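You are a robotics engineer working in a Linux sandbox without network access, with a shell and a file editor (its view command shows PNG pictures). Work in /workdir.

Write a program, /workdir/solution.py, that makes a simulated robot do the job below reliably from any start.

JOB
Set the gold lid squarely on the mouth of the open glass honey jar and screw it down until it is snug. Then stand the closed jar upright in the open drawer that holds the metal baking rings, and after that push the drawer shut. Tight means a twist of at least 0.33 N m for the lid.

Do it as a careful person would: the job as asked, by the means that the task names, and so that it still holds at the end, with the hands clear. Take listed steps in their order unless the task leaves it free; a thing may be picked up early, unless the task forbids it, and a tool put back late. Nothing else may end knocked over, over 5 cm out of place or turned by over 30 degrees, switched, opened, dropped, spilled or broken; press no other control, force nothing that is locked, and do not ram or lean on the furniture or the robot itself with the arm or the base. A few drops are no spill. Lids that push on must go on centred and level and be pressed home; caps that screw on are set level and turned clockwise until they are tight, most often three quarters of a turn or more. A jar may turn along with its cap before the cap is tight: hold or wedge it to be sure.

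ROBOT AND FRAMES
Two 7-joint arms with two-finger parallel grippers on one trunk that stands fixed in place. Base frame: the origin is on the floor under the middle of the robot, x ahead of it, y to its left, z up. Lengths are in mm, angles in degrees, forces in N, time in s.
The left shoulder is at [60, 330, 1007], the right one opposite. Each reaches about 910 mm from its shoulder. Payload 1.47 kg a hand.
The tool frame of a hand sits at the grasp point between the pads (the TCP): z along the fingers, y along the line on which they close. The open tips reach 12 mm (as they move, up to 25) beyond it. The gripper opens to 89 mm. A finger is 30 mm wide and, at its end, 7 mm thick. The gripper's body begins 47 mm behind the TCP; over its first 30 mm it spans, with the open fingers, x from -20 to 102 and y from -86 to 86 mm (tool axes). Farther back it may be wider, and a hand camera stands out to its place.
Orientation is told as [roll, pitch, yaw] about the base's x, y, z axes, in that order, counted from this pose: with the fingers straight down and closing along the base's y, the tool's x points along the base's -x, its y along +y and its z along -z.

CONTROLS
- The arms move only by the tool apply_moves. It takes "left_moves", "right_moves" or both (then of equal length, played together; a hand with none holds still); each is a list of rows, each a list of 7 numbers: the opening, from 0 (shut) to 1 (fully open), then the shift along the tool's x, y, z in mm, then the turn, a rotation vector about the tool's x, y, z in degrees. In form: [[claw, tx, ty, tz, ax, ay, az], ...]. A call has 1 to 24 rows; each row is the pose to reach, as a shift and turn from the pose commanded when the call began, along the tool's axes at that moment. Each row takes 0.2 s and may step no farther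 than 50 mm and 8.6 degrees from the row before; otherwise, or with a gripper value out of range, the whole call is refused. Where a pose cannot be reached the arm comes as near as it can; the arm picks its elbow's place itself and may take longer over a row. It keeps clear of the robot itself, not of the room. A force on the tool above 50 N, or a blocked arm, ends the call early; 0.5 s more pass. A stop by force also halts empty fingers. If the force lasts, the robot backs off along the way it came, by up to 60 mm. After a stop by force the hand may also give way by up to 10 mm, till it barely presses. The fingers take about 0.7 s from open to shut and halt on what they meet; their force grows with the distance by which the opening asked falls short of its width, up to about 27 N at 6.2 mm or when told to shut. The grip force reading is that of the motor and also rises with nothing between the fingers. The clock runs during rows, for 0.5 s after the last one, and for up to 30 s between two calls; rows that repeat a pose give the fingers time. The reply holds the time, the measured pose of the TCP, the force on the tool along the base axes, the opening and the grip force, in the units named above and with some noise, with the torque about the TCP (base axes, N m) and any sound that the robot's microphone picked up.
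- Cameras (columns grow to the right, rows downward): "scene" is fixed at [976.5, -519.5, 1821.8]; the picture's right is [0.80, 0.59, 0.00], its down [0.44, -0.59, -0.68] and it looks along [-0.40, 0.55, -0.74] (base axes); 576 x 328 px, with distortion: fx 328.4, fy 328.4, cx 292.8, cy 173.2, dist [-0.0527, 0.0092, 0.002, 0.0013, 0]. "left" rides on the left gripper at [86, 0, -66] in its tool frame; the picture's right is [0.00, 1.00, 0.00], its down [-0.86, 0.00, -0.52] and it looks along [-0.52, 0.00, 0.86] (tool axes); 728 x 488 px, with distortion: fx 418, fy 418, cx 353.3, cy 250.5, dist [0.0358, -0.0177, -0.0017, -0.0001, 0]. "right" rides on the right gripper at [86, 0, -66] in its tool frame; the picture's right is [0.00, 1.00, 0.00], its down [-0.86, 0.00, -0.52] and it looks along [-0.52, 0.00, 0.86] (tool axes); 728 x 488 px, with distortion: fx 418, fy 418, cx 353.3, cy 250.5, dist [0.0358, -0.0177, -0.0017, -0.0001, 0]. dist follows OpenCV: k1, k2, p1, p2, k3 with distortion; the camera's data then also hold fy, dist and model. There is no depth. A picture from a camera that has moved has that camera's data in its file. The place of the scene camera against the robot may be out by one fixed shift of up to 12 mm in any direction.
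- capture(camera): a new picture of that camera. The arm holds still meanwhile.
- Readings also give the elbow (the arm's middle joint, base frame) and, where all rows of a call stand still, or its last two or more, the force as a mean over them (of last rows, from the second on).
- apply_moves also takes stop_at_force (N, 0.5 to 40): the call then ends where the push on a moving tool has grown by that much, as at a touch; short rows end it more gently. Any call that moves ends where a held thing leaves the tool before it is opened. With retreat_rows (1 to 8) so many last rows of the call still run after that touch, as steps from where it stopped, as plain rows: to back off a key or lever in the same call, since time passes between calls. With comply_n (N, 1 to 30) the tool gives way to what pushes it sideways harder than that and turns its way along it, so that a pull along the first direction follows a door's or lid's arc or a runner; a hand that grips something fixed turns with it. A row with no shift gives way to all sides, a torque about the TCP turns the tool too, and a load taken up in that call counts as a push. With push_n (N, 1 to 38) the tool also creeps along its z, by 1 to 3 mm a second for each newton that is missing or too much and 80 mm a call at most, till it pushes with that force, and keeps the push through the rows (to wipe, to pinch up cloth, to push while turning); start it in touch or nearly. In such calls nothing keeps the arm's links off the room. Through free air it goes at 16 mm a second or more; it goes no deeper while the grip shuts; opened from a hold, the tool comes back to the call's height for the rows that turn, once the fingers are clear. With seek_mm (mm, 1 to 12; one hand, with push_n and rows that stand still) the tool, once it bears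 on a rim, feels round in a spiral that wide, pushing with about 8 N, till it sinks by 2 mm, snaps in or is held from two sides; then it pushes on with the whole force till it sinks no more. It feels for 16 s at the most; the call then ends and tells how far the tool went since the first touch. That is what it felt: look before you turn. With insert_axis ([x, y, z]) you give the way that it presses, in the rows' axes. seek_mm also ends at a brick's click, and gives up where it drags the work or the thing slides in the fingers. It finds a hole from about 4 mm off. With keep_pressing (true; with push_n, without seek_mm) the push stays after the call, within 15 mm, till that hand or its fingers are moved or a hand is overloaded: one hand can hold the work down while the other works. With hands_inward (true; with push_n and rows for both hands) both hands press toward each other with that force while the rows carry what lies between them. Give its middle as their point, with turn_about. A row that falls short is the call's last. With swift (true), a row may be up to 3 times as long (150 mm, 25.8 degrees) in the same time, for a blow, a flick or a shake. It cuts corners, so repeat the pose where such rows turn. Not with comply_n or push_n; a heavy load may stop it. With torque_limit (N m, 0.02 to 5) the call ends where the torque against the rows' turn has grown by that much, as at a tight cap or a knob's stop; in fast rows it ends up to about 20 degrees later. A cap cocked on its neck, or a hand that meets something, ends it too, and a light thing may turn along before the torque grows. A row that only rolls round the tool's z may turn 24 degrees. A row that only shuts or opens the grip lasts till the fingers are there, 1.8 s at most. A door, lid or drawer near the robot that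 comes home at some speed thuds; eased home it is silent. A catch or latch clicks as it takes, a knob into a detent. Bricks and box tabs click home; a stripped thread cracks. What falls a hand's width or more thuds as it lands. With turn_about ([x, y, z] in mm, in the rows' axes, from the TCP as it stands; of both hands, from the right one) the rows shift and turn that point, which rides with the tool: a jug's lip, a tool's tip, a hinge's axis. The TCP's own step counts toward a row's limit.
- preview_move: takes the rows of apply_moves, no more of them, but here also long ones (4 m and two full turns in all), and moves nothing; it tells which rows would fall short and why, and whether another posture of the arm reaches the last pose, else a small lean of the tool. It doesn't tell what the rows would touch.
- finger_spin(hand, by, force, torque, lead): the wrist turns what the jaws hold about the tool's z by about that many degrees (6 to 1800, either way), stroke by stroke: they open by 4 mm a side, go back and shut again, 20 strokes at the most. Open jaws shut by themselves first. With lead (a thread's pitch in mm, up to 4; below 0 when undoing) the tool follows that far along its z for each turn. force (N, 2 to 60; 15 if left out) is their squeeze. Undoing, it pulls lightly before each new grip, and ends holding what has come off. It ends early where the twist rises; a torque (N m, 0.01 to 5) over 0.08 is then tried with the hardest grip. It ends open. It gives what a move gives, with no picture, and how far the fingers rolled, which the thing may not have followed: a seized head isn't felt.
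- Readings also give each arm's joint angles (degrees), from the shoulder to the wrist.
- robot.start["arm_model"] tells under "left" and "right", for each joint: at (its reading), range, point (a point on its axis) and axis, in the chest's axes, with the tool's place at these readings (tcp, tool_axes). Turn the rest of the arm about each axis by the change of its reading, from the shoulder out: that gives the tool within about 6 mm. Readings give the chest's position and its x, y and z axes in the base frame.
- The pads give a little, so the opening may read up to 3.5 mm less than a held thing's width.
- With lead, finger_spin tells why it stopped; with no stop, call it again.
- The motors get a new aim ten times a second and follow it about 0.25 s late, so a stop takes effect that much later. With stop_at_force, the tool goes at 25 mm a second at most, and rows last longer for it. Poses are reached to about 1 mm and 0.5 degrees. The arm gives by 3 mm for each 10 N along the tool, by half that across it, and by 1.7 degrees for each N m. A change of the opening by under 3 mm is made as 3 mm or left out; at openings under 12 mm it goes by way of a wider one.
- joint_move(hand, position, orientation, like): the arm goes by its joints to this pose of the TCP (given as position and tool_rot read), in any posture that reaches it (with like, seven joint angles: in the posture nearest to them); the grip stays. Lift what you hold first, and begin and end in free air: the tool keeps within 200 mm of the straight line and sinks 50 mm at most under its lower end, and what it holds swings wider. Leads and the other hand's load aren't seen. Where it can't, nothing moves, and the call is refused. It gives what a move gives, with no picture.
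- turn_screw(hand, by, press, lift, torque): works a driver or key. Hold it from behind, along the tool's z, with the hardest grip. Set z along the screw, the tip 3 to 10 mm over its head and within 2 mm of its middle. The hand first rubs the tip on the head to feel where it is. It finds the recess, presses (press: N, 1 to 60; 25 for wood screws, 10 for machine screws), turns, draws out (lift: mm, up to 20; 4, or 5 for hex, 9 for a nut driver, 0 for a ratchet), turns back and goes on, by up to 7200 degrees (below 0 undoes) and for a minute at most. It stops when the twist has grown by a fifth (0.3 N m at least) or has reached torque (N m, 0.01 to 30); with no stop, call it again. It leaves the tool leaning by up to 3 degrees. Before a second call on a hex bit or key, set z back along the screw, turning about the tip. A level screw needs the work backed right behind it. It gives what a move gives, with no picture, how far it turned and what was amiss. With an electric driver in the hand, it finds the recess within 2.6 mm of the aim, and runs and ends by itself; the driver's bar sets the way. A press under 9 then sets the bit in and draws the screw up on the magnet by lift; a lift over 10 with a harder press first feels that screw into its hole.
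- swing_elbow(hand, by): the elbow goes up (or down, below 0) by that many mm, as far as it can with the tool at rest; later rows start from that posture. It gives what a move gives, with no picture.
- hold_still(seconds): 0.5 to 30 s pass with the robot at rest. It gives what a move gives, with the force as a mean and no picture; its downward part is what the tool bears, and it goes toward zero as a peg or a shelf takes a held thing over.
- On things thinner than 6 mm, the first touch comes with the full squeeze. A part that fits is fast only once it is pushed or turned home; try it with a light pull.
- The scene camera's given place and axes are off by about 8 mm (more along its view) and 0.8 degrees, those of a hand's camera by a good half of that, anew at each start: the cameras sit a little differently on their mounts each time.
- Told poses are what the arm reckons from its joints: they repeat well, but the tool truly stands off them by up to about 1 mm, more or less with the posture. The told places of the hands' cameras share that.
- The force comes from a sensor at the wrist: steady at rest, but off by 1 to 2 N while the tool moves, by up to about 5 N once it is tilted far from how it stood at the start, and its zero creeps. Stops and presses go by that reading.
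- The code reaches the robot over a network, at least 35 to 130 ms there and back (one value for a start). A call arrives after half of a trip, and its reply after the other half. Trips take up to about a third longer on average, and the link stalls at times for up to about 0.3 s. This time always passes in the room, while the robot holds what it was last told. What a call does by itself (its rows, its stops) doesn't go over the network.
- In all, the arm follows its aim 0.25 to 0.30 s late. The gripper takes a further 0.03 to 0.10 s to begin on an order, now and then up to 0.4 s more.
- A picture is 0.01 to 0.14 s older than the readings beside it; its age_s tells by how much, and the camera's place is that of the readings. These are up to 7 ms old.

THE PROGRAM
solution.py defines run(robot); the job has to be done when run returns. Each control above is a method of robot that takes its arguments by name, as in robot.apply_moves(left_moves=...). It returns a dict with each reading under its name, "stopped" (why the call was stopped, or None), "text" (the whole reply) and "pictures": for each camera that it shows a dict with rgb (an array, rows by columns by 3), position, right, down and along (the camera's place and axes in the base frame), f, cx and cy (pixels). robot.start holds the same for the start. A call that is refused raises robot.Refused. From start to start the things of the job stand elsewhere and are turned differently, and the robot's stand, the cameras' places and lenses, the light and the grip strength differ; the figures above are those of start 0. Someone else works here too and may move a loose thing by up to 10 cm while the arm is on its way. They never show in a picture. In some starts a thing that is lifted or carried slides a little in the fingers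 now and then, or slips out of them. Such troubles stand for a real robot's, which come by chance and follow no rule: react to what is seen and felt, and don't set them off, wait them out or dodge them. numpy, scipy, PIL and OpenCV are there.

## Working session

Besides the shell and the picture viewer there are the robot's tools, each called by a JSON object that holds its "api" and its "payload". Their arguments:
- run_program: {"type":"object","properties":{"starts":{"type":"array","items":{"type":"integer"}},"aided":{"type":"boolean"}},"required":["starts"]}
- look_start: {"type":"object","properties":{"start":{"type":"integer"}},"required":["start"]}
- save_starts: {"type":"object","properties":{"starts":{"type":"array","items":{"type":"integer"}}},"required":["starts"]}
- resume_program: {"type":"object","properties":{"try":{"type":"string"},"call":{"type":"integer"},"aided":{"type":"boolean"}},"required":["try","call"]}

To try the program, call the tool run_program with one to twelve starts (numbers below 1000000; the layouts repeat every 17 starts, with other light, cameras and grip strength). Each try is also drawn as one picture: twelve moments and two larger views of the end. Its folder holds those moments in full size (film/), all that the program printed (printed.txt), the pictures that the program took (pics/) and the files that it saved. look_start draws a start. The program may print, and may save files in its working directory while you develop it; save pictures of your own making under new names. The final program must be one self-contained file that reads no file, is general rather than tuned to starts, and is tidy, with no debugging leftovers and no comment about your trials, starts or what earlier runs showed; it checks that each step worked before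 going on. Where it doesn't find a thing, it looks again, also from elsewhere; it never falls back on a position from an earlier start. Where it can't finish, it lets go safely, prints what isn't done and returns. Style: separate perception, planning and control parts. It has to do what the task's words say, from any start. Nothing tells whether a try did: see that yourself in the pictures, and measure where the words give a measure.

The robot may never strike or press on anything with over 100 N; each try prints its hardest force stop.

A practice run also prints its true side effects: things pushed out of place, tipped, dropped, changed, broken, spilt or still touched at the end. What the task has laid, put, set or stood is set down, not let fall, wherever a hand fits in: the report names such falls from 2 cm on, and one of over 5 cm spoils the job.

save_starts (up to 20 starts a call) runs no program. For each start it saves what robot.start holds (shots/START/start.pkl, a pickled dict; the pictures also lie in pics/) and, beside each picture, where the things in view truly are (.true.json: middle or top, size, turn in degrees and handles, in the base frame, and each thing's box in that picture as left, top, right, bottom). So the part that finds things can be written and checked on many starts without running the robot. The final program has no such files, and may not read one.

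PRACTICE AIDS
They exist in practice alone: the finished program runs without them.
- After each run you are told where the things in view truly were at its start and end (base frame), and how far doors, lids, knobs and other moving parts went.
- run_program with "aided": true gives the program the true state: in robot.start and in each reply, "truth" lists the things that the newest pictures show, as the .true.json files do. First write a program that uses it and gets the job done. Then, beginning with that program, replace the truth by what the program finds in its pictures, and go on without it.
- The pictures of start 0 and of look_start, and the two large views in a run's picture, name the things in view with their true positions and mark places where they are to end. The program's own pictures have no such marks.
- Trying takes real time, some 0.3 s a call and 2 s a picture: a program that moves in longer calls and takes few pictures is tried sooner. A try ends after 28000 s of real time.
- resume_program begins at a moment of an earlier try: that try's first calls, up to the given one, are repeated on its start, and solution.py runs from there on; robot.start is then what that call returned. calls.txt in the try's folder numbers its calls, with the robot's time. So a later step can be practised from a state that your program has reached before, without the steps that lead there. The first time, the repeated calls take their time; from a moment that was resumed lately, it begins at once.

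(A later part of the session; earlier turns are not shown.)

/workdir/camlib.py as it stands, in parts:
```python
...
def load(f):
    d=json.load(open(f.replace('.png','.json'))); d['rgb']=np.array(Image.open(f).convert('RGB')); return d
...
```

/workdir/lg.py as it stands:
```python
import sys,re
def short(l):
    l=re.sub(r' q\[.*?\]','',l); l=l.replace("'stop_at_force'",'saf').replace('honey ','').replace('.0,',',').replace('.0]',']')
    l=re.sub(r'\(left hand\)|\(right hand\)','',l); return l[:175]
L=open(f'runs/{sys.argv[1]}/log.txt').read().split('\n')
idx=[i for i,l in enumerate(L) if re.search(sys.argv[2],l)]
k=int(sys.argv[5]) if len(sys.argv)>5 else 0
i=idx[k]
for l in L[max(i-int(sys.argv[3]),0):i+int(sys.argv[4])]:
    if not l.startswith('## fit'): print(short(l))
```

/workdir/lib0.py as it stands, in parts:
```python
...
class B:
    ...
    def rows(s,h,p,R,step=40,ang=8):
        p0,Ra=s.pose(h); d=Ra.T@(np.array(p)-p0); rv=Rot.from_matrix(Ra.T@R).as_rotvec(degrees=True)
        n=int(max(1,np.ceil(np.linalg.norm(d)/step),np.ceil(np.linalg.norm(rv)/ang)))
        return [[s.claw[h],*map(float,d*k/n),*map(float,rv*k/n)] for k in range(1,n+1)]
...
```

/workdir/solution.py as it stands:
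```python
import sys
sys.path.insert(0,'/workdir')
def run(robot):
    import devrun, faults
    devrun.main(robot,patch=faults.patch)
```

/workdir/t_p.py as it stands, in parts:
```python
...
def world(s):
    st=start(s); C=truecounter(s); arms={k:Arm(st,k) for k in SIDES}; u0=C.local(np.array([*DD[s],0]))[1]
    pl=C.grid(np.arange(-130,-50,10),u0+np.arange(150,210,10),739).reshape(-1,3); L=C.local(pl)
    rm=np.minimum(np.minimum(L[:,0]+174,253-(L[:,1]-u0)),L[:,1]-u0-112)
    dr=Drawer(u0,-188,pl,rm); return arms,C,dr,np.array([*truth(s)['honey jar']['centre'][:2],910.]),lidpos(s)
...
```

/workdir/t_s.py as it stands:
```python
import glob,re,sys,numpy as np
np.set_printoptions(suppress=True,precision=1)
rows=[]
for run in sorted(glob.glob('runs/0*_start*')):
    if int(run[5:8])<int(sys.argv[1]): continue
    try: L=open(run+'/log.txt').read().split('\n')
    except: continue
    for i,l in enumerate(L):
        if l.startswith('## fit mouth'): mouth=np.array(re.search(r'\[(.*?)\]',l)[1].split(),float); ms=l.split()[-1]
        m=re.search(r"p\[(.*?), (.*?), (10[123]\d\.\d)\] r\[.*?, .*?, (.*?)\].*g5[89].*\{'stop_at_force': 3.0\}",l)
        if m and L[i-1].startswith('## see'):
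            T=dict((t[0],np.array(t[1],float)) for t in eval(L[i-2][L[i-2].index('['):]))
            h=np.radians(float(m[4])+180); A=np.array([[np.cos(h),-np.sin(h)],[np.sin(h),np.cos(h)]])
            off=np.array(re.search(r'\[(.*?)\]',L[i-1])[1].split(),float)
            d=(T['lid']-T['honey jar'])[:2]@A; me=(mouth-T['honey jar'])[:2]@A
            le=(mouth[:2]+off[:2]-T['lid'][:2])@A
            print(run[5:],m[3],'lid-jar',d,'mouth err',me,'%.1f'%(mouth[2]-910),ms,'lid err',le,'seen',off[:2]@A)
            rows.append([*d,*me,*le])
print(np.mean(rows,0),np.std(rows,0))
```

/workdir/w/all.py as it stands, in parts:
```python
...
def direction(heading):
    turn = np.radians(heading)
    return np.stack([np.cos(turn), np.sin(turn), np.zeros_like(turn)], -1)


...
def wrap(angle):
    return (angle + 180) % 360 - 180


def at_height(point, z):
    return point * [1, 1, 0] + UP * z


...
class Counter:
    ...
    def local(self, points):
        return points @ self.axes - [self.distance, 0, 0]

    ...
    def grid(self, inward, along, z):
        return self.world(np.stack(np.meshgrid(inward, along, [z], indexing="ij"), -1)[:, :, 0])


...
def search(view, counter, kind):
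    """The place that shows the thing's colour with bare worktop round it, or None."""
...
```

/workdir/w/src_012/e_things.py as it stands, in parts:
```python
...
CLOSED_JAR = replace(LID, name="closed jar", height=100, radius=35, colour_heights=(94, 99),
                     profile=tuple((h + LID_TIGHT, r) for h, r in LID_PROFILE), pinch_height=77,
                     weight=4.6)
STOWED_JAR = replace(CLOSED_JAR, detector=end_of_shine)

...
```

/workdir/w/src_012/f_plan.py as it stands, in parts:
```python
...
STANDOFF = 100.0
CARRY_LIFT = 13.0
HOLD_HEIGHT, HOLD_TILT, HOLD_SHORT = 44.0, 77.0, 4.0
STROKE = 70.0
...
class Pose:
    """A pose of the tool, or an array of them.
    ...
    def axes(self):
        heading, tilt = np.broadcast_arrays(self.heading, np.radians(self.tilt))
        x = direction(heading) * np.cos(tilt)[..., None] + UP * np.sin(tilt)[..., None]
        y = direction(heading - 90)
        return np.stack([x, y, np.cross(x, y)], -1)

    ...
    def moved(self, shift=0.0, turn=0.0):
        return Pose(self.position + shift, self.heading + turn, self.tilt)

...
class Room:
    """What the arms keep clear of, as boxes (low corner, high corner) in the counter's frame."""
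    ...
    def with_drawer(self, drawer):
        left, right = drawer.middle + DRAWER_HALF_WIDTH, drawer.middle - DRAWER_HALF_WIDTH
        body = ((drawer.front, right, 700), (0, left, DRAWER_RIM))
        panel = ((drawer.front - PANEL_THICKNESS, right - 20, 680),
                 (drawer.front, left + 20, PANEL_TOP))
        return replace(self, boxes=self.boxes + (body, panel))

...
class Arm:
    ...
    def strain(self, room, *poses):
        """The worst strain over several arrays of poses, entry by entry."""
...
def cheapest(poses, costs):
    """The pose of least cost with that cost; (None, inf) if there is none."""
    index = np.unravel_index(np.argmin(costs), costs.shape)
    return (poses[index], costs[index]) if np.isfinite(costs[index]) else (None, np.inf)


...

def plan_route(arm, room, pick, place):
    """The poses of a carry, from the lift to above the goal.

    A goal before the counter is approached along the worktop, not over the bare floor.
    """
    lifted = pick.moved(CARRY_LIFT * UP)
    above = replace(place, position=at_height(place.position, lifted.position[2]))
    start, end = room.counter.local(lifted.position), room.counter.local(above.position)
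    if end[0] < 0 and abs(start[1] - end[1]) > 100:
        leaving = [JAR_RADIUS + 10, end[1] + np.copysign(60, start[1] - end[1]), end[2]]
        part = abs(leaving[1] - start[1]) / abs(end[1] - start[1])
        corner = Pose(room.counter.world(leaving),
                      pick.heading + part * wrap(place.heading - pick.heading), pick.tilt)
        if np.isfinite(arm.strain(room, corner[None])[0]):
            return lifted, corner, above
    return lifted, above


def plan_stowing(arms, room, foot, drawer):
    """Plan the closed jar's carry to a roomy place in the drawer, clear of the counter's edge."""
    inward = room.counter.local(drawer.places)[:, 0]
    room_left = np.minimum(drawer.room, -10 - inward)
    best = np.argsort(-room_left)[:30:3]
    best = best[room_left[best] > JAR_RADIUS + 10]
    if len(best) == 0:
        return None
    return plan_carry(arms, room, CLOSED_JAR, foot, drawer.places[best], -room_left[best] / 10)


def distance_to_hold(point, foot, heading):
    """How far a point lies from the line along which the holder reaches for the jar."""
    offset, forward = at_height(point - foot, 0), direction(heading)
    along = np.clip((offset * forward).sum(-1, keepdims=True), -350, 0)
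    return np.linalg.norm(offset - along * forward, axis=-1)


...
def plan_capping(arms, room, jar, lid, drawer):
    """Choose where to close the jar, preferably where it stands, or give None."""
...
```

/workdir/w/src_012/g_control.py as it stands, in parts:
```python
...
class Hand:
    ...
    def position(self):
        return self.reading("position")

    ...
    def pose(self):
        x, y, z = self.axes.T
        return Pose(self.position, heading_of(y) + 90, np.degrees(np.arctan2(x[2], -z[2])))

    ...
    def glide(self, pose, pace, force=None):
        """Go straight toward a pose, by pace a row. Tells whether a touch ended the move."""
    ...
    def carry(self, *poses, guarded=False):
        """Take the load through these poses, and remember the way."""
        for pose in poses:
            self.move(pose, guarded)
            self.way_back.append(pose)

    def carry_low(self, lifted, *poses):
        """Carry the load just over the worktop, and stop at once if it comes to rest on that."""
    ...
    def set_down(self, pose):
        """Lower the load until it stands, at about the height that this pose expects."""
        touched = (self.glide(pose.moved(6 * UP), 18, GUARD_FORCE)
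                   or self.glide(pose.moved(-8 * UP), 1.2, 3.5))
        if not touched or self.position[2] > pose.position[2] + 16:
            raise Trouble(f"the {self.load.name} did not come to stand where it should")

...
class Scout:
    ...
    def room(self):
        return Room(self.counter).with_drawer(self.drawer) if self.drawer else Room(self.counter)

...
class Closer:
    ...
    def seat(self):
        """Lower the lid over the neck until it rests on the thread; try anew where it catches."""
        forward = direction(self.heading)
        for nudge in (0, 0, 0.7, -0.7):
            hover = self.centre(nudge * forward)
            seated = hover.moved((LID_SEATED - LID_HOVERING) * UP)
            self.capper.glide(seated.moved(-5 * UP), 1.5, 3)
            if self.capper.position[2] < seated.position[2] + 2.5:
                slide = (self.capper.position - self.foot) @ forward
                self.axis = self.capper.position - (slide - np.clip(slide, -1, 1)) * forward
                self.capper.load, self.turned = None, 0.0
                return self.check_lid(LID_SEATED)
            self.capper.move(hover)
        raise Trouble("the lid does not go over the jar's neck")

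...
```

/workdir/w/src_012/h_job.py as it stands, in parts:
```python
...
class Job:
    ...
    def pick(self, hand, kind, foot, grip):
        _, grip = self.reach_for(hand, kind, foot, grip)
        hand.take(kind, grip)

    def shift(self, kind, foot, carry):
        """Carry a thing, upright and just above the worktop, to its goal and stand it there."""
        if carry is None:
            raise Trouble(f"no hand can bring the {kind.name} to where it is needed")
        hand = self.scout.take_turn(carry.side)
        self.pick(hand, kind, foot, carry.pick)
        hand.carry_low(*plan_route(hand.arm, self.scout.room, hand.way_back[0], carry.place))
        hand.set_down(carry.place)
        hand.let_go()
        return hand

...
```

```bash
cd /workdir && grep -h "fit closed jar" runs/01*/log.txt | awk '$0 ~ / 7[34][0-9]\.[0-9]? *\]/ {print $NF}' | sort | tr '\n' ' '; python3 - <<'E'
def sub(f,a,b):
    s=open(f).read(); assert s.count(a)==1,(f,a,s.count(a)); open(f,'w').write(s.replace(a,b))
s=open('src/f_plan.py').read()
i,j=s.index('def plan_route'),s.index('def plan_stowing')
s=s[:i]+'''def distance_to_line(point, start, end):
    """How far a point lies from the line between two others, seen from above."""
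    offset, span = at_height(point - start, 0), at_height(end - start, 0)
    part = np.clip((offset * span).sum(-1) / ((span * span).sum(-1) + 1e-6), 0, 1)
    return np.linalg.norm(offset - part[..., None] * span, axis=-1)


def plan_route(arm, room, pick, place, others):
    """The poses of a carry, from the lift to above the goal, with one corner where it helps.

    The way keeps wide of the other things' feet. A goal before the counter is approached along
    the worktop, not over the bare floor.
    """
    lifted = pick.moved(CARRY_LIFT * UP)
    above = replace(place, position=at_height(place.position, lifted.position[2]))
    start, end = lifted.position, above.position
    corners = room.counter.grid(np.arange(45, 330, 20), np.arange(-900, 900, 20), start[2])
    corners = np.vstack([start, corners.reshape(-1, 3)])
    first, second = np.linalg.norm(corners - start, axis=1), np.linalg.norm(end - corners, axis=1)
    costs = first + second + 60 * (first > 0)
    for foot in others:
        berth = np.minimum(distance_to_line(foot, start, corners),
                           distance_to_line(foot, corners, end))
        costs += 8 * np.maximum(BERTH - berth, 0)
    if room.counter.local(end)[0] < 0:
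        costs += 8 * np.maximum(np.abs((corners - end) @ room.counter.axes[:, 1]) - 80, 0)
    turn = first / (first + second + 1e-6) * wrap(place.heading - pick.heading)
    poses = Pose(corners, pick.heading + turn, pick.tilt)
    corner, _ = cheapest(poses, costs + 5 * arm.strain(room, poses))
    if corner is None or np.all(corner.position == start):
        return lifted, above
    return lifted, corner, above


'''+s[j:]
open('src/f_plan.py','w').write(s)
sub('src/f_plan.py','''    offset, forward = at_height(point - foot, 0), direction(heading)
    along = np.clip((offset * forward).sum(-1, keepdims=True), -350, 0)
    return np.linalg.norm(offset - along * forward, axis=-1)
''','''    return distance_to_line(point, foot, foot - 350 * direction(heading))
''')
sub('src/f_plan.py','CARRY_LIFT = 13.0\n','CARRY_LIFT, BERTH = 13.0, 140.0\n')
sub('src/h_job.py','''        hand.carry_low(*plan_route(hand.arm, self.scout.room, hand.way_back[0], carry.place))
''','''        others = [self.scout.feet[other] for other in self.scout.kinds if other is not kind]
        route = plan_route(hand.arm, self.scout.room, hand.way_back[0], carry.place, others)
        hand.carry_low(*route)
''')
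sub('src/g_control.py','self.glide(pose.moved(-8 * UP), 1.2, 3.5))','self.glide(pose.moved(-16 * UP), 1.2, 3.5))')
sub('src/g_control.py','''        for nudge in (0, 0, 0.7, -0.7):
''','''        for nudge in (0, 1.2, -1.2, 0.6, -0.6, 2.2, -2.2):
''')
sub('src/g_control.py','''                slide = (self.capper.position - self.foot) @ forward
''','''                self.foot = self.foot + nudge * forward
                slide = (self.capper.position - self.foot) @ forward
''')
sub('src/e_things.py','''                     weight=4.6)
STOWED_JAR = replace(CLOSED_JAR, detector=end_of_shine)''','''                     weight=4.6, least_share=0.27)
STOWED_JAR = replace(CLOSED_JAR, detector=end_of_shine)''')
E
cat > t_z.py <<'E'
from t_p import *
for s in range(17):
    arms,C,dr,jar,lid=world(s); room=Room(C).with_drawer(dr)
    cp=plan_capping(arms,room,jar,lid,dr); L=lambda p:C.local(p)[:2].round().astype(int).tolist()
    out=f'{s} lid{L(lid)} '
    if cp.fetch:
        t=time.time(); r=plan_route(arms[cp.fetch.side],room,cp.fetch.pick,cp.fetch.place,[lid])
        out+=f"fetch {[L(p.position) for p in r]} berth {min(distance_to_line(lid,a.position,b.position) for a,b in zip(r,r[1:])):.0f} {time.time()-t:.1f}s "
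    st=plan_stowing(arms,room,cp.foot,dr); r=plan_route(arms[st.side],room,st.pick,st.place,[])
    print(out,'stow',[L(p.position) for p in r])
E
python3 t_z.py
```

```text
0.00 0.00 0.00 0.00 0.00 0.00 0.00 0.00 0.00 0.00 0.00 0.00 0.00 0.00 0.00 0.00 0.00 0.00 0.07 0.08 0.10 0.11 0.11 0.11 0.11 0.11 0.54 0.55 0.57 0.75 0.80 0.82 0.82 0.83 0.88 0.88 0.90 0.91 0.91 0.93 0.93 0.96 0.98 0.98 0 lid[144, -230] fetch [[258, -165], [225, -120], [58, -48]] berth 130 0.1s  stow [[59, -49], [45, -400], [-101, -474]]
1 lid[144, -80] fetch [[22, -131], [57, -300]] berth 132 0.1s  stow [[57, -300], [-93, -325]]
2 lid[144, -80] fetch [[33, -147], [58, -273]] berth 129 0.1s  stow [[58, -273], [-92, -323]]
3 lid[144, -180] fetch [[48, -242], [58, 1]] berth 93 0.1s  stow [[59, 1], [45, -360], [-101, -424]]
4 lid[144, -230] fetch [[202, -351], [325, -180], [58, -48]] berth 118 0.1s  stow [[59, -49], [45, -400], [-101, -474]]
5 lid[144, -280] fetch [[250, -249], [225, -180], [58, -98]] berth 110 0.1s  stow [[58, -98], [45, -460], [-92, -523]]
6 lid[144, -130] fetch [[133, -214], [59, -298]] berth 84 0.1s  stow [[56, -300], [-94, -374]]
7 lid[144, -130] fetch [[165, -353], [59, -298]] berth 188 0.1s  stow [[56, -300], [-94, -374]]
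8 lid[144, -130]  stow [[118, -319], [-92, -373]]
9 lid[144, -230] fetch [[49, -485], [54, -52]] berth 92 0.0s  stow [[59, -49], [45, -400], [-101, -474]]
10 lid[144, -130] fetch [[159, -480], [57, -295]] berth 186 0.1s  stow [[56, -300], [-94, -374]]
11 lid[144, -130] fetch [[174, -301], [59, -298]] berth 170 0.1s  stow [[56, -300], [-94, -374]]
12 lid[144, -130] fetch [[209, -370], [59, -298]] berth 188 0.1s  stow [[56, -300], [-94, -374]]
13 lid[144, -130]  stow [[56, -302], [-94, -374]]
14 lid[144, -130]  stow [[52, -355], [-94, -374]]
15 lid[144, -230] fetch [[91, -434], [45, -240], [58, -48]] berth 98 0.1s  stow [[59, -49], [45, -400], [-101, -474]]
16 lid[144, -230] fetch [[182, -368], [325, -200], [58, -48]] berth 115 0.1s  stow [[59, -49], [45, -400], [-101, -474]]
```

```bash
cd /workdir && echo '{}' > faults.json && python3 -c "import dev" && awk 'length>100' w/all.py | wc -l
```

```text
0
```

{"api": "run_program", "payload": {"starts": [21,25,9,5], "aided": true}}

```text
start 21: the program ran to its end; ended at 265 s after 118 calls; force stops 0; side effects: none; picture: runs/013_start21/film.png
truly, at the start (base frame, mm): honey jar middle [737.0, 238.0, 958.0], turned 102.0 degrees; u tin drawer top [842.0, -84.0, 739.0], turned -45.0 degrees; mould drawer middle [795.0, -131.0, 766.0], slid to 200.0 (shut 0.0, open 380.0)
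truly, at the end (base frame, mm): honey jar middle [756.0, 86.0, 787.0], turned 102.0 degrees; mould drawer middle [937.0, 11.0, 766.0], slid to -0.0 (shut 0.0, open 380.0); night light middle [635.0, 770.0, 980.0], turned -45.0 degrees; plug-in charger middle [725.0, 712.0, 980.0], turned -45.0 degrees; potted lemon tree middle [682.0, 851.0, 1281.0], turned -135.0 degrees
truly, parts that move: mould drawer slides from 0 (shut) to 380 (open) mm: 200 at the start, 0 to 200 on the way, -0 at the end; spoon drawer slides from 0 (shut) to 380 (open) mm: 0 at the start, 0 to 0 on the way, 0 at the end; baking cupboard door turns from 0 (shut) to 100 (open) degrees: 0 at the start, 0 to 0 on the way, 0 at the end
The lid is on, with a twist of 0.46 N m.
The jar stands in the drawer.
The drawer is shut. [118 calls, 905 s]

start 25: the program ran to its end; ended at 219 s after 111 calls; force stops 0; side effects: none; picture: runs/013_start25/film.png
truly, at the start (base frame, mm): honey jar middle [655.0, 200.0, 958.0], turned 30.0 degrees; u tin drawer top [771.0, -14.0, 739.0], turned -45.0 degrees; mould drawer middle [725.0, -60.0, 766.0], slid to 200.0 (shut 0.0, open 380.0); lid middle [537.0, 354.0, 917.0], turned -135.0 degrees
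truly, at the end (base frame, mm): honey jar middle [698.0, 152.0, 787.0], turned 35.0 degrees; mould drawer middle [866.0, 81.0, 766.0], slid to -0.0 (shut 0.0, open 380.0); night light middle [565.0, 841.0, 980.0], turned -45.0 degrees; plug-in charger middle [655.0, 782.0, 980.0], turned -45.0 degrees; spoon drawer middle [431.0, 516.0, 766.0], slid to 0.0 (shut 0.0, open 380.0)
truly, parts that move: mould drawer slides from 0 (shut) to 380 (open) mm: 200 at the start, -0 to 200 on the way, -0 at the end; spoon drawer slides from 0 (shut) to 380 (open) mm: 0 at the start, 0 to 0 on the way, 0 at the end; baking cupboard door turns from 0 (shut) to 100 (open) degrees: 0 at the start, 0 to 0 on the way, 0 at the end
The lid is on, with a twist of 0.45 N m.
The jar stands in the drawer.
The drawer is shut. [111 calls, 723 s]

start 9: the program ran to its end; ended at 352 s after 175 calls; force stops 0; side effects: none; picture: runs/013_start9/film.png
truly, at the start (base frame, mm): honey jar middle [727.0, 38.0, 958.0], turned -137.0 degrees; u tin drawer top [842.0, -84.0, 739.0], turned -45.0 degrees; mould drawer middle [795.0, -131.0, 766.0], slid to 200.0 (shut 0.0, open 380.0); lid middle [608.0, 283.0, 917.0], turned -135.0 degrees
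truly, at the end (base frame, mm): honey jar middle [744.0, 84.0, 787.0], turned -107.0 degrees; mould drawer middle [937.0, 11.0, 766.0], slid to -0.0 (shut 0.0, open 380.0)
truly, parts that move: mould drawer slides from 0 (shut) to 380 (open) mm: 200 at the start, 0 to 200 on the way, -0 at the end; spoon drawer slides from 0 (shut) to 380 (open) mm: 0 at the start, 0 to 0 on the way, 0 at the end
Trouble: the jar slipped from the right hand.
Trouble with the lid: the lid is not to be seen over the jar.
Trouble: the jar is not closed yet.
The lid is on, with a twist of 0.52 N m.
The jar stands in the drawer.
The drawer is shut. [175 calls, 1241 s]

start 5: the program ran to its end; ended at 254 s after 121 calls; force stops 0; side effects: none; picture: runs/013_start5/film.png
truly, at the start (base frame, mm): honey jar middle [735.0, 380.0, 958.0], turned -116.0 degrees; u tin drawer top [913.0, -84.0, 739.0], turned -45.0 degrees; mould drawer middle [866.0, -131.0, 766.0], slid to 200.0 (shut 0.0, open 380.0)
truly, at the end (base frame, mm): honey jar middle [834.0, 77.0, 787.0], turned -137.0 degrees; mould drawer middle [1007.0, 11.0, 766.0], slid to -0.0 (shut 0.0, open 380.0)
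truly, parts that move: mould drawer slides from 0 (shut) to 380 (open) mm: 200 at the start, 0 to 200 on the way, -0 at the end; spoon drawer slides from 0 (shut) to 380 (open) mm: 0 at the start, 0 to 0 on the way, 0 at the end
The lid is on, with a twist of 0.46 N m.
The jar stands in the drawer.
The drawer is shut. [121 calls, 884 s]
```

```bash
cd /workdir && python3 lg.py 013_start9 "not to be seen over" 16 26; echo; python3 lg.py 013_start9 "slipped" 6 4; python3 t_s.py 13
```

```text
60 t104.2 apply l p[608.4, 282.9, 1033] r[0.1, 0, 175.1] F[-0.4, -0.4, -0.3] T0.0 g88.8  
61 capture left [('jar', [424, 349, 958], 0, -113.0), ('lid', [608, 283, 917], 0, -135.0)]
62 t109.1 apply l p[608, 282.8, 933] r[0.1, 0, 175.1] F[-0.2, 0.2, -0.2] T0.01 g88.8 {saf: 7.0} 
63 capture left [('jar', [424, 349, 958], 0, -113.0), ('lid', [608, 283, 917], 0, -135.0)]
64 t110.2 apply l p[608, 282.8, 933.1] r[0.1, 0, 175.1] F[-0.2, 0.1, -0.2] T0.01 g88.8  
65 t112.0 apply l p[608.5, 282.7, 933.3] r[-0.5, 0.1, 175.1] F[-0.3, 0, 0] T0.01 g58.9  
66 t114.0 apply l p[608, 282.9, 1033.3] r[0.2, 0.1, 175.1] F[-0.4, 0.2, -0.1] T0.02 g58.9  
67 t117.2 apply l p[520.7, 295.1, 1038.1] r[0, -0.1, -118.4] F[0, -0.1, -0.2] T0.02 g58.1  
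68 t122.4 apply l p[423.7, 346.5, 1037.1] r[0.1, -0.1, -118.1] F[-0.3, 0, -0.4] T0.01 g56.7 {saf: 7.0} 
69 capture right [('jar', [424, 349, 958], 0, -113.0), ('lid', [422, 347, 1066], 13, -67.0)]
## see 100.0 [0, 0, 0.06, 0.07]
## Trouble with the lid: the lid is not to be seen over the jar.
## Trouble: the jar is not closed yet.
70 t123.6 apply l p[423.8, 346.3, 1038.1] r[-0.4, 0.1, -118.1] F[-0.1, 0, -0.5] T0.01 g56.7 {saf: 7.0} 
71 t128.8 apply l p[520.6, 294.4, 1037.5] r[0.3, 0.3, -118.1] F[-0.4, -0.3, -0.1] T0.02 g56.7 {saf: 7.0} 
72 t133.2 apply l p[608.7, 283, 1032.9] r[0.3, 0, 175.4] F[-0.6, 0.1, -0.1] T0.0 g56.7 {saf: 7.0} 
73 t137.7 apply l p[608.1, 283.8, 939.3] r[-0.1, -0.4, 175] F[-0.3, 0.2, 0.1] T0.0 g56.7 {saf: 7.0} 
74 t140.3 apply l p[608.3, 283.4, 932] r[0.3, 0, 174.9] F[-0.7, -0.1, 0.5] T0.02 g56.7 {saf: 3.5} ["stopped in row 10 : the force on the tool changed by as much as was asked; 
75 t141.5 apply l p[608.3, 283.7, 932] r[0, 0.4, 174.9] F[-0.1, 0.1, -0.4] T0.02 g88.8  
76 t143.1 apply l p[607.9, 283.7, 1032.1] r[0, 0.2, 174.9] F[-0.6, 0, -0.3] T0.01 g88.8  
77 t144.3 apply r p[422.1, 343.7, 954] r[-0.6, 77.1, -118.8] F[0.1, 0.3, 3] T0.07 g88.8  
78 t145.9 apply r p[375.8, 258, 975.7] r[-0.6, 77.1, -118.8] F[0.8, 0.4, 3] T0.13 g88.8  
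79 t147.5 apply l p[539.4, 289.6, 1130.4] r[0, 0.2, 175] F[-0.5, 0.3, -0.3] T0.0 g88.8  
80 t148.7 joint l p[388, 520.4, 1199.9] r[0, 0.1, -149.8] F[-1, 0.5, -0.3] T0.0 g88.8  
81 t150.5 apply r p[376, 258.4, 1130.7] r[-0.7, 77.1, -118.9] F[0.9, 0.3, 2.7] T0.16 g88.8  
82 t152.3 joint r p[524.4, 199.1, 1132.1] r[-0.3, 50.2, -135.4] F[0.4, -0.1, 2.1] T0.07 g88.8  
83 capture right [('jar', [424, 349, 958], 0, -113.0), ('lid', [610, 299, 917], 0, -133.0)]
84 t155.6 joint r p[376.9, 259, 1129.7] r[-0.3, 76.8, -118.6] F[0.8, 0.2, 2.7] T0.15 g88.8  
85 capture right [('jar', [424, 349, 958], 0, -113.0), ('lid', [610, 299, 917], 0, -133.0)]
86 t157.7 apply r p[377.2, 258.4, 976.9] r[0.6, 77, -117.6] F[0.6, -0.1, 3.1] T0.16 g88.8  
87 capture right [('jar', [424, 349, 958], 0, -113.0), ('lid', [610, 299, 917], 0, -133.0)]

19 capture right [('jar', [727, 38, 958], 0, -137.0), ('lid', [608, 283, 917], 0, -135.0)]
20 t31.2 apply r p[723.7, 35, 1014.1] r[0.4, 44.9, -150.7] F[0, -0.4, 1.1] T0.07 g88.8  
21 t33.0 apply r p[723.6, 35.2, 1014.7] r[0.4, 45.1, -150.7] F[0.3, -0.3, 3.5] T0.13 g53.2  
22 t34.0 apply r p[722.7, 35.2, 1023.7] r[-0.3, 44.7, -151.1] F[-0.1, -0.4, -3.5] T0.06 g51.6  
23 t37.0 apply r p[681.1, 75.5, 1026.9] r[0.3, 45.1, -146.6] F[0.1, 1.4, 2.6] T0.03 g4.1 {saf: 3.0} ['stopped in row 4 : the held thing left the tool; the commanded pose is no
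## Trouble: the jar slipped from the right hand.
24 t38.4 apply r p[680.9, 75.2, 1027] r[0.2, 44.9, -146.7] F[0.1, 0.1, 1.5] T0.04 g88.8  
25 t40.0 apply r p[621.9, 36.3, 1097.2] r[0.1, 45.2, -146.7] F[-0.1, -0.3, 1.2] T0.06 g88.8  
26 t41.1 apply r p[622.2, 36.6, 1130.8] r[0.2, 45.2, -146.7] F[0, -0.1, 1.2] T0.04 g88.8  
013_start21 1022.1 lid-jar [-0.9 -0.5] mouth err [-0.1  1.3] 0.9 0.56 lid err [0.7 1.2] seen [-0.  -0.6]
013_start5 1021.7 lid-jar [0. 0.] mouth err [ 0.5 -1. ] -0.2 0.55 lid err [ 1.  -1.2] seen [ 0.5 -0.2]
013_start9 1021.4 lid-jar [-1.8 -1. ] mouth err [-1.3 -1.2] -0.3 0.48 lid err [ 0.2 -0.7] seen [-0.3 -0.4]
[-0.9 -0.5 -0.3 -0.3  0.6 -0.2] [0.7 0.4 0.7 1.1 0.3 1. ]
```

View /workdir/runs/013_start9/film.png

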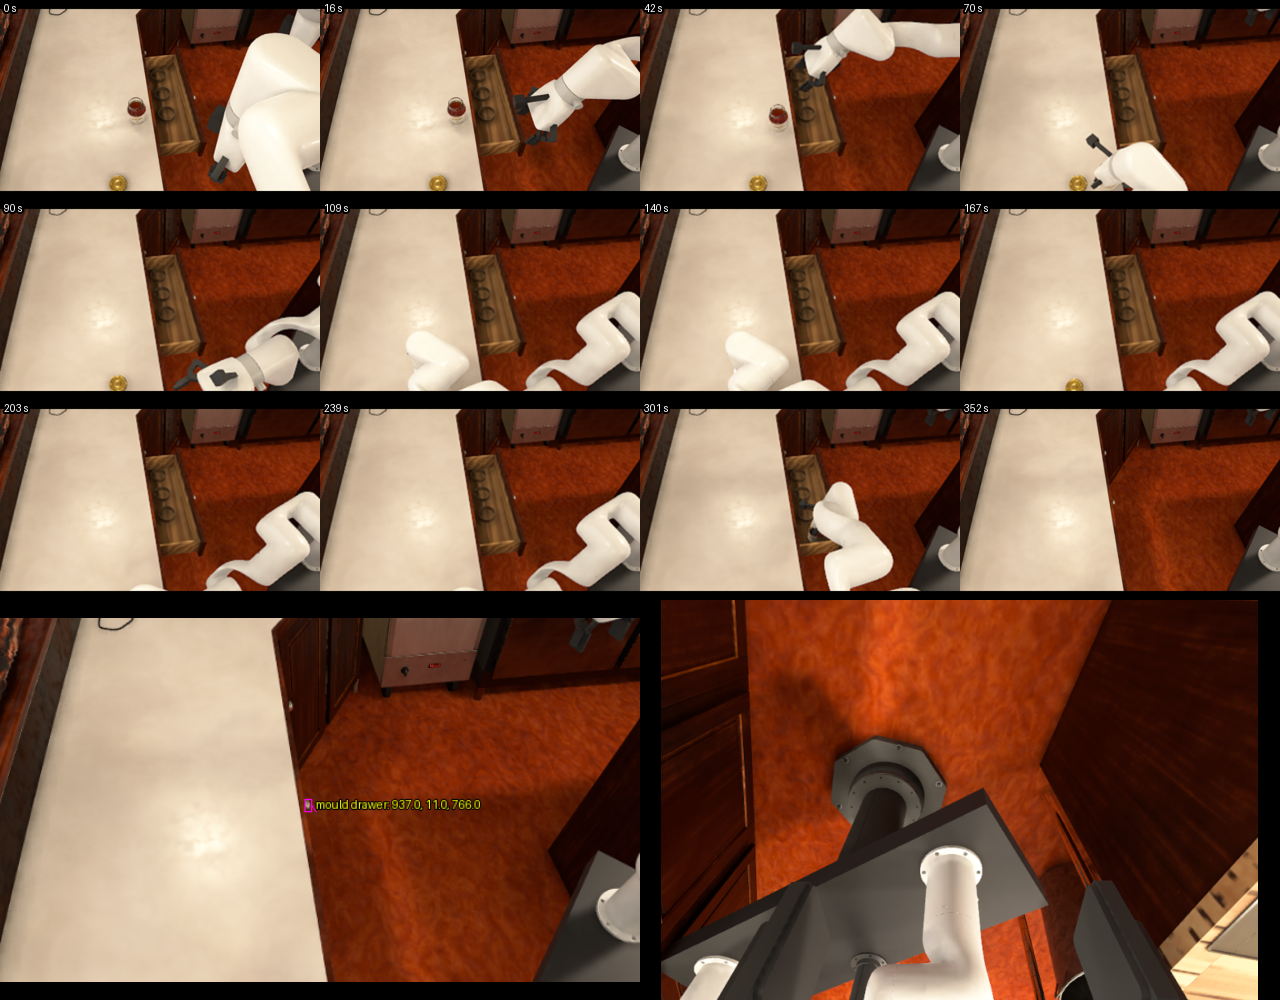

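```bash
cd /workdir && cp solution.py w/dev_solution.py && cp -r src w/src_013 && python3 -c "import dev" && cp w/all.py solution.py && python3 - <<'E'
import ast,re,collections
s=open('solution.py').read(); t=ast.parse(s)
defs=[]
for n in ast.walk(t):
    if isinstance(n,(ast.FunctionDef,ast.ClassDef)): defs.append(n.name)
    elif isinstance(n,(ast.Import,ast.ImportFrom)): defs+= [(a.asname or a.name) for a in n.names]
for n in t.body:
    if isinstance(n,ast.Assign): defs+=[x.id for tg in n.targets for x in ast.walk(tg) if isinstance(x,ast.Name)]
print('unused:',[d for d in defs if len(re.findall(r'\b'+d+r'\b',s))<2 and not d.startswith('__')])
for f in ast.walk(t):
    if isinstance(f,ast.FunctionDef):
        st={x.id for x in ast.walk(f) if isinstance(x,ast.Name) and isinstance(x.ctx,ast.Store)}|{a.arg for a in f.args.args}
        ld={x.id for x in ast.walk(f) if isinstance(x,ast.Name) and isinstance(x.ctx,ast.Load)}
        u=st-ld-{'_','self','cls'}
        if u: print(f.name,u)
print(len(s.split('\n')),'lines'); print([l for l in s.split('\n') if re.search(r'\bopen\(|truth|pickle|\btrial|start \d',l)])
E
grep -n "#" solution.py | grep -v -- "-----"; grep -n "print(" solution.py
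```

```text
unused: ['run']
1512 lines
[]
18:# The kitchen's furniture.
25:# Shapes of the things, as (height, radius) from their foot upward.
31:# Heights of the lid's lower edge over the jar's foot, and the rise of its thread in one turn.
35:# The hand: its camera's mount and the straight edges that a finger shows to that camera.
75:# Perception
499:# Planning
870:# Control
1347:# The job
1075:        print(f"{occasion}: {trouble}.")
1440:        print(f"The lid is on, with a twist of {twist:.2f} N m.")
1450:        print("The jar stands in the drawer.")
1482:        print("The drawer is shut.")
1508:            print("Not done: " + "; ".join(name for name, _, _ in steps[number:]) + ".")
```

{"api": "run_program", "payload": {"starts": [42,43,44,45,46,47,48,49,50,51,52,53], "aided": false}}

```text
start 42: the program ran to its end; ended at 225 s after 118 calls; force stops 0; side effects: none; picture: runs/014_start42/film.png
truly, at the start (base frame, mm): honey jar middle [655.0, 200.0, 958.0], turned 30.0 degrees; u tin drawer top [771.0, -14.0, 739.0], turned -45.0 degrees; mould drawer middle [725.0, -60.0, 766.0], slid to 200.0 (shut 0.0, open 380.0); lid middle [537.0, 354.0, 917.0], turned -135.0 degrees
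truly, at the end (base frame, mm): honey jar middle [694.0, 145.0, 787.0], turned 41.0 degrees; mould drawer middle [866.0, 81.0, 766.0], slid to -0.0 (shut 0.0, open 380.0); night light middle [565.0, 841.0, 980.0], turned -45.0 degrees; plug-in charger middle [655.0, 782.0, 980.0], turned -45.0 degrees; spoon drawer middle [431.0, 516.0, 766.0], slid to 0.0 (shut 0.0, open 380.0)
truly, parts that move: mould drawer slides from 0 (shut) to 380 (open) mm: 200 at the start, 0 to 200 on the way, -0 at the end; spoon drawer slides from 0 (shut) to 380 (open) mm: 0 at the start, 0 to 0 on the way, 0 at the end
The lid is on, with a twist of 0.44 N m.
Trouble: the closed jar slipped from the left hand.
The jar stands in the drawer.
The drawer is shut.

start 43: the program ran to its end; ended at 266 s after 126 calls; force stops 0; side effects: none; picture: runs/014_start43/film.png
truly, at the start (base frame, mm): honey jar middle [727.0, 38.0, 958.0], turned -137.0 degrees; u tin drawer top [842.0, -84.0, 739.0], turned -45.0 degrees; mould drawer middle [795.0, -131.0, 766.0], slid to 200.0 (shut 0.0, open 380.0)
truly, at the end (base frame, mm): honey jar middle [740.0, 83.0, 787.0], turned -97.0 degrees; mould drawer middle [937.0, 11.0, 766.0], slid to -0.0 (shut 0.0, open 380.0); night light middle [635.0, 770.0, 980.0], turned -45.0 degrees; plug-in charger middle [725.0, 712.0, 980.0], turned -45.0 degrees; potted lemon tree middle [682.0, 851.0, 1281.0], turned -135.0 degrees
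truly, parts that move: mould drawer slides from 0 (shut) to 380 (open) mm: 200 at the start, -0 to 200 on the way, -0 at the end; spoon drawer slides from 0 (shut) to 380 (open) mm: 0 at the start, 0 to 0 on the way, 0 at the end; baking cupboard door turns from 0 (shut) to 100 (open) degrees: 0 at the start, 0 to 0 on the way, 0 at the end
The lid is on, with a twist of 0.55 N m.
The jar stands in the drawer.
The drawer is shut.

start 44: the program ran to its end; ended at 316 s after 171 calls; force stops 0; side effects: none; picture: runs/014_start44/film.png
truly, at the start (base frame, mm): honey jar middle [801.0, 114.0, 958.0], turned -107.0 degrees; u tin drawer top [771.0, -14.0, 739.0], turned -45.0 degrees; mould drawer middle [725.0, -60.0, 766.0], slid to 200.0 (shut 0.0, open 380.0); lid middle [537.0, 354.0, 917.0], turned -135.0 degrees
truly, at the end (base frame, mm): mould drawer middle [866.0, 81.0, 766.0], slid to -0.0 (shut 0.0, open 380.0); spoon drawer middle [431.0, 516.0, 766.0], slid to 0.0 (shut 0.0, open 380.0)
truly, parts that move: mould drawer slides from 0 (shut) to 380 (open) mm: 200 at the start, -0 to 200 on the way, -0 at the end; spoon drawer slides from 0 (shut) to 380 (open) mm: 0 at the start, 0 to 0 on the way, 0 at the end; baking cupboard door turns from 0 (shut) to 100 (open) degrees: 0 at the start, 0 to 0 on the way, 0 at the end
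Trouble with the lid: the lid slipped from the left hand.
Trouble: the jar is not closed yet.
The lid is on, with a twist of 0.51 N m.
Trouble: the closed jar slipped from the right hand.
The jar stands in the drawer.
The drawer is shut.

start 45: the program ran to its end; ended at 226 s after 116 calls; force stops 0; side effects: none; picture: runs/014_start45/film.png
truly, at the start (base frame, mm): honey jar middle [682.0, 252.0, 958.0], turned 73.0 degrees; u tin drawer top [771.0, -14.0, 739.0], turned -45.0 degrees; mould drawer middle [725.0, -60.0, 766.0], slid to 200.0 (shut 0.0, open 380.0); lid middle [537.0, 354.0, 917.0], turned -135.0 degrees
truly, at the end (base frame, mm): mould drawer middle [866.0, 81.0, 766.0], slid to -0.0 (shut 0.0, open 380.0); night light middle [565.0, 840.0, 980.0], turned -45.0 degrees; plug-in charger middle [655.0, 782.0, 980.0], turned -45.0 degrees; spoon drawer middle [431.0, 516.0, 766.0], slid to 0.0 (shut 0.0, open 380.0)
truly, parts that move: mould drawer slides from 0 (shut) to 380 (open) mm: 200 at the start, 0 to 200 on the way, -0 at the end; spoon drawer slides from 0 (shut) to 380 (open) mm: 0 at the start, 0 to 0 on the way, 0 at the end; baking cupboard door turns from 0 (shut) to 100 (open) degrees: 0 at the start, 0 to 0 on the way, 0 at the end
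The lid is on, with a twist of 0.47 N m.
The jar stands in the drawer.
The drawer is shut.

start 46: the program ran to its end; ended at 231 s after 117 calls; force stops 0; side effects: none; picture: runs/014_start46/film.png
truly, at the start (base frame, mm): honey jar middle [755.0, 229.0, 958.0], turned 72.0 degrees; u tin drawer top [771.0, -14.0, 739.0], turned -45.0 degrees; mould drawer middle [725.0, -60.0, 766.0], slid to 200.0 (shut 0.0, open 380.0); night light middle [565.0, 840.0, 980.0], turned -45.0 degrees; potted lemon tree middle [611.0, 921.0, 1281.0], turned -135.0 degrees; plug-in charger middle [655.0, 782.0, 980.0], turned -45.0 degrees
truly, at the end (base frame, mm): mould drawer middle [866.0, 81.0, 766.0], slid to -0.0 (shut 0.0, open 380.0); night light middle [565.0, 840.0, 980.0], turned -45.0 degrees; plug-in charger middle [655.0, 782.0, 980.0], turned -45.0 degrees; spoon drawer middle [431.0, 516.0, 766.0], slid to 0.0 (shut 0.0, open 380.0)
truly, parts that move: mould drawer slides from 0 (shut) to 380 (open) mm: 200 at the start, 0 to 200 on the way, -0 at the end; spoon drawer slides from 0 (shut) to 380 (open) mm: 0 at the start, 0 to 0 on the way, 0 at the end
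The lid is on, with a twist of 0.49 N m.
The jar stands in the drawer.
The drawer is shut.

start 47: the program ran to its end; ended at 220 s after 105 calls; force stops 0; side effects: none; picture: runs/014_start47/film.png
truly, at the start (base frame, mm): honey jar middle [600.0, 172.0, 958.0], turned -52.0 degrees; u tin drawer top [771.0, -14.0, 739.0], turned -45.0 degrees; mould drawer middle [725.0, -60.0, 766.0], slid to 200.0 (shut 0.0, open 380.0); lid middle [537.0, 354.0, 917.0], turned -135.0 degrees
truly, at the end (base frame, mm): mould drawer middle [866.0, 81.0, 766.0], slid to -0.0 (shut 0.0, open 380.0); night light middle [565.0, 841.0, 980.0], turned -45.0 degrees; plug-in charger middle [655.0, 782.0, 980.0], turned -45.0 degrees; spoon drawer middle [431.0, 516.0, 766.0], slid to 0.0 (shut 0.0, open 380.0)
truly, parts that move: mould drawer slides from 0 (shut) to 380 (open) mm: 200 at the start, -0 to 200 on the way, -0 at the end; spoon drawer slides from 0 (shut) to 380 (open) mm: 0 at the start, 0 to 0 on the way, 0 at the end; baking cupboard door turns from 0 (shut) to 100 (open) degrees: 0 at the start, 0 to 0 on the way, 0 at the end
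The lid is on, with a twist of 0.45 N m.
The jar stands in the drawer.
The drawer is shut.

start 48: the program ran to its end; ended at 201 s after 100 calls; force stops 0; side effects: none; picture: runs/014_start48/film.png
truly, at the start (base frame, mm): honey jar middle [634.0, 132.0, 958.0], turned 92.0 degrees; u tin drawer top [771.0, -14.0, 739.0], turned -45.0 degrees; mould drawer middle [725.0, -60.0, 766.0], slid to 200.0 (shut 0.0, open 380.0); lid middle [537.0, 354.0, 917.0], turned -135.0 degrees
truly, at the end (base frame, mm): mould drawer middle [866.0, 81.0, 766.0], slid to -0.0 (shut 0.0, open 380.0); night light middle [565.0, 840.0, 980.0], turned -45.0 degrees; plug-in charger middle [655.0, 782.0, 980.0], turned -45.0 degrees; spoon drawer middle [431.0, 516.0, 766.0], slid to 0.0 (shut 0.0, open 380.0)
truly, parts that move: mould drawer slides from 0 (shut) to 380 (open) mm: 200 at the start, 0 to 200 on the way, -0 at the end; spoon drawer slides from 0 (shut) to 380 (open) mm: 0 at the start, 0 to 0 on the way, 0 at the end
The lid is on, with a twist of 0.47 N m.
The jar stands in the drawer.
The drawer is shut.

start 49: the program ran to its end; ended at 272 s after 121 calls; force stops 0; side effects: none; picture: runs/014_start49/film.png
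truly, at the start (base frame, mm): honey jar middle [718.0, 100.0, 958.0], turned -156.0 degrees; u tin drawer top [842.0, -84.0, 739.0], turned -45.0 degrees; mould drawer middle [795.0, -131.0, 766.0], slid to 200.0 (shut 0.0, open 380.0); lid middle [608.0, 283.0, 917.0], turned -135.0 degrees
truly, at the end (base frame, mm): honey jar middle [763.0, 90.0, 787.0], turned -144.0 degrees; mould drawer middle [937.0, 10.0, 766.0], slid to -0.0 (shut 0.0, open 380.0); night light middle [635.0, 770.0, 980.0], turned -45.0 degrees; plug-in charger middle [726.0, 711.0, 980.0], turned -45.0 degrees; potted lemon tree middle [682.0, 851.0, 1281.0], turned -135.0 degrees
truly, parts that move: mould drawer slides from 0 (shut) to 380 (open) mm: 200 at the start, 0 to 200 on the way, -0 at the end; spoon drawer slides from 0 (shut) to 380 (open) mm: 0 at the start, 0 to 0 on the way, 0 at the end; baking cupboard door turns from 0 (shut) to 100 (open) degrees: 0 at the start, 0 to 0 on the way, 0 at the end
The lid is on, with a twist of 0.48 N m.
The jar stands in the drawer.
The drawer is shut.

start 50: the program ran to its end; ended at 261 s after 116 calls; force stops 0; side effects: none; picture: runs/014_start50/film.png
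truly, at the start (base frame, mm): honey jar middle [735.0, 212.0, 958.0], turned -135.0 degrees; u tin drawer top [842.0, -84.0, 739.0], turned -45.0 degrees; mould drawer middle [795.0, -131.0, 766.0], slid to 200.0 (shut 0.0, open 380.0); lid middle [608.0, 283.0, 917.0], turned -135.0 degrees
truly, at the end (base frame, mm): honey jar middle [747.0, 84.0, 787.0], turned -116.0 degrees; mould drawer middle [937.0, 11.0, 766.0], slid to -0.0 (shut 0.0, open 380.0)
truly, parts that move: mould drawer slides from 0 (shut) to 380 (open) mm: 200 at the start, -0 to 200 on the way, -0 at the end; spoon drawer slides from 0 (shut) to 380 (open) mm: 0 at the start, 0 to 0 on the way, 0 at the end; baking cupboard door turns from 0 (shut) to 100 (open) degrees: 0 at the start, 0 to 0 on the way, 0 at the end
The lid is on, with a twist of 0.44 N m.
The jar stands in the drawer.
The drawer is shut.

start 51: the program ran to its end; ended at 260 s after 120 calls; force stops 0; side effects: none; picture: runs/014_start51/film.png
truly, at the start (base frame, mm): honey jar middle [646.0, 409.0, 958.0], turned 127.0 degrees; u tin drawer top [842.0, -84.0, 739.0], turned -45.0 degrees; mould drawer middle [795.0, -131.0, 766.0], slid to 200.0 (shut 0.0, open 380.0); night light middle [635.0, 770.0, 980.0], turned -45.0 degrees
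truly, at the end (base frame, mm): honey jar middle [741.0, 80.0, 787.0], turned 128.0 degrees; mould drawer middle [937.0, 10.0, 766.0], slid to -0.0 (shut 0.0, open 380.0); night light middle [635.0, 770.0, 980.0], turned -45.0 degrees; plug-in charger middle [726.0, 711.0, 980.0], turned -45.0 degrees
truly, parts that move: mould drawer slides from 0 (shut) to 380 (open) mm: 200 at the start, 0 to 200 on the way, -0 at the end; spoon drawer slides from 0 (shut) to 380 (open) mm: 0 at the start, 0 to 0 on the way, 0 at the end; baking cupboard door turns from 0 (shut) to 100 (open) degrees: 0 at the start, 0 to 0 on the way, 0 at the end
The lid is on, with a twist of 0.46 N m.
The jar stands in the drawer.
The drawer is shut.

start 52: the program ran to its end; ended at 275 s after 143 calls; force stops 0; side effects: none; picture: runs/014_start52/film.png
truly, at the start (base frame, mm): honey jar middle [560.0, -130.0, 958.0], turned -86.0 degrees; u tin drawer top [585.0, -505.0, 739.0], turned -90.0 degrees; mould drawer middle [519.0, -505.0, 766.0], slid to 200.0 (shut 0.0, open 380.0)
truly, at the end (base frame, mm): honey jar middle [647.0, -338.0, 787.0], turned -106.0 degrees; mould drawer middle [719.0, -505.0, 766.0], slid to -0.0 (shut 0.0, open 380.0)
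truly, parts that move: mould drawer slides from 0 (shut) to 380 (open) mm: 200 at the start, -0 to 200 on the way, -0 at the end; spoon drawer slides from 0 (shut) to 380 (open) mm: 0 at the start, 0 to 0 on the way, 0 at the end
Trouble: the jar slipped from the right hand.
The lid is on, with a twist of 0.44 N m.
The jar stands in the drawer.
The drawer is shut.

start 53: the program ran to its end; ended at 249 s after 130 calls; force stops 0; side effects: none; picture: runs/014_start53/film.png
truly, at the start (base frame, mm): honey jar middle [509.0, 298.0, 958.0], turned 57.0 degrees; u tin drawer top [771.0, 57.0, 739.0], turned -45.0 degrees; mould drawer middle [725.0, 10.0, 766.0], slid to 200.0 (shut 0.0, open 380.0)
truly, at the end (base frame, mm): honey jar middle [688.0, 228.0, 787.0], turned 48.0 degrees; mould drawer middle [866.0, 152.0, 766.0], slid to -0.0 (shut 0.0, open 380.0); spoon drawer middle [431.0, 587.0, 766.0], slid to 0.0 (shut 0.0, open 380.0)
truly, parts that move: mould drawer slides from 0 (shut) to 380 (open) mm: 200 at the start, 0 to 200 on the way, -0 at the end; spoon drawer slides from 0 (shut) to 380 (open) mm: 0 at the start, 0 to 0 on the way, 0 at the end
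The lid is on, with a twist of 0.47 N m.
The jar stands in the drawer.
The drawer is shut.
```

```bash
cd /workdir && cat > t_check.py <<'E'
import glob,json,sys,cv2,numpy as np
def cams(run):
    out=[]
    for f in sorted(glob.glob(run+'/pics/*.png')):
        if f.split('/')[-1].startswith('000') or 'scene' in f: continue
        out.append((f,json.load(open(f[:-4]+'.json'))))
    return out
def lab(f,t):
    im=cv2.resize(cv2.imread(f),(364,244),interpolation=cv2.INTER_AREA); cv2.putText(im,t,(4,16),0,0.5,(0,160,0),2); return im
runs=sorted(glob.glob(f'runs/{sys.argv[1]}_start*')); rows=[]
for run in runs:
    C=cams(run); s=run.split('start')[1]
    pos=lambda j:np.array(j['position'])
    low=[i for i,(f,j) in enumerate(C) if pos(j)[2]<1075 and abs(j['along'][2])<0.85]
    rows.append([lab(C[low[-1]][0],s+' lid'),lab(C[-2][0],s+' stowed'),lab(C[-1][0],s+' shut')])
for k in range(0,len(rows),4):
    part=rows[k:k+4]; cv2.imwrite(f'w/check{k//4}.png',np.hstack([np.vstack(r) for r in part]))
E
python3 t_check.py 014; ls w/check*; ls runs/014_start44 runs/014_start44/film; cat runs/014_start44/printed.txt
```

```text
w/check0.png
w/check1.png
w/check2.png
runs/014_start44:
calls.txt
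film
film.png
pics
printed.txt
solution.py

runs/014_start44/film:
00_0s.png
01_20s.png
02_44s.png
03_71s.png
04_89s.png
05_108s.png
06_131s.png
07_157s.png
08_190s.png
09_236s.png
10_279s.png
11_316s.png
Trouble with the lid: the lid slipped from the left hand.
Trouble: the jar is not closed yet.
The lid is on, with a twist of 0.51 N m.
Trouble: the closed jar slipped from the right hand.
The jar stands in the drawer.
The drawer is shut.
```

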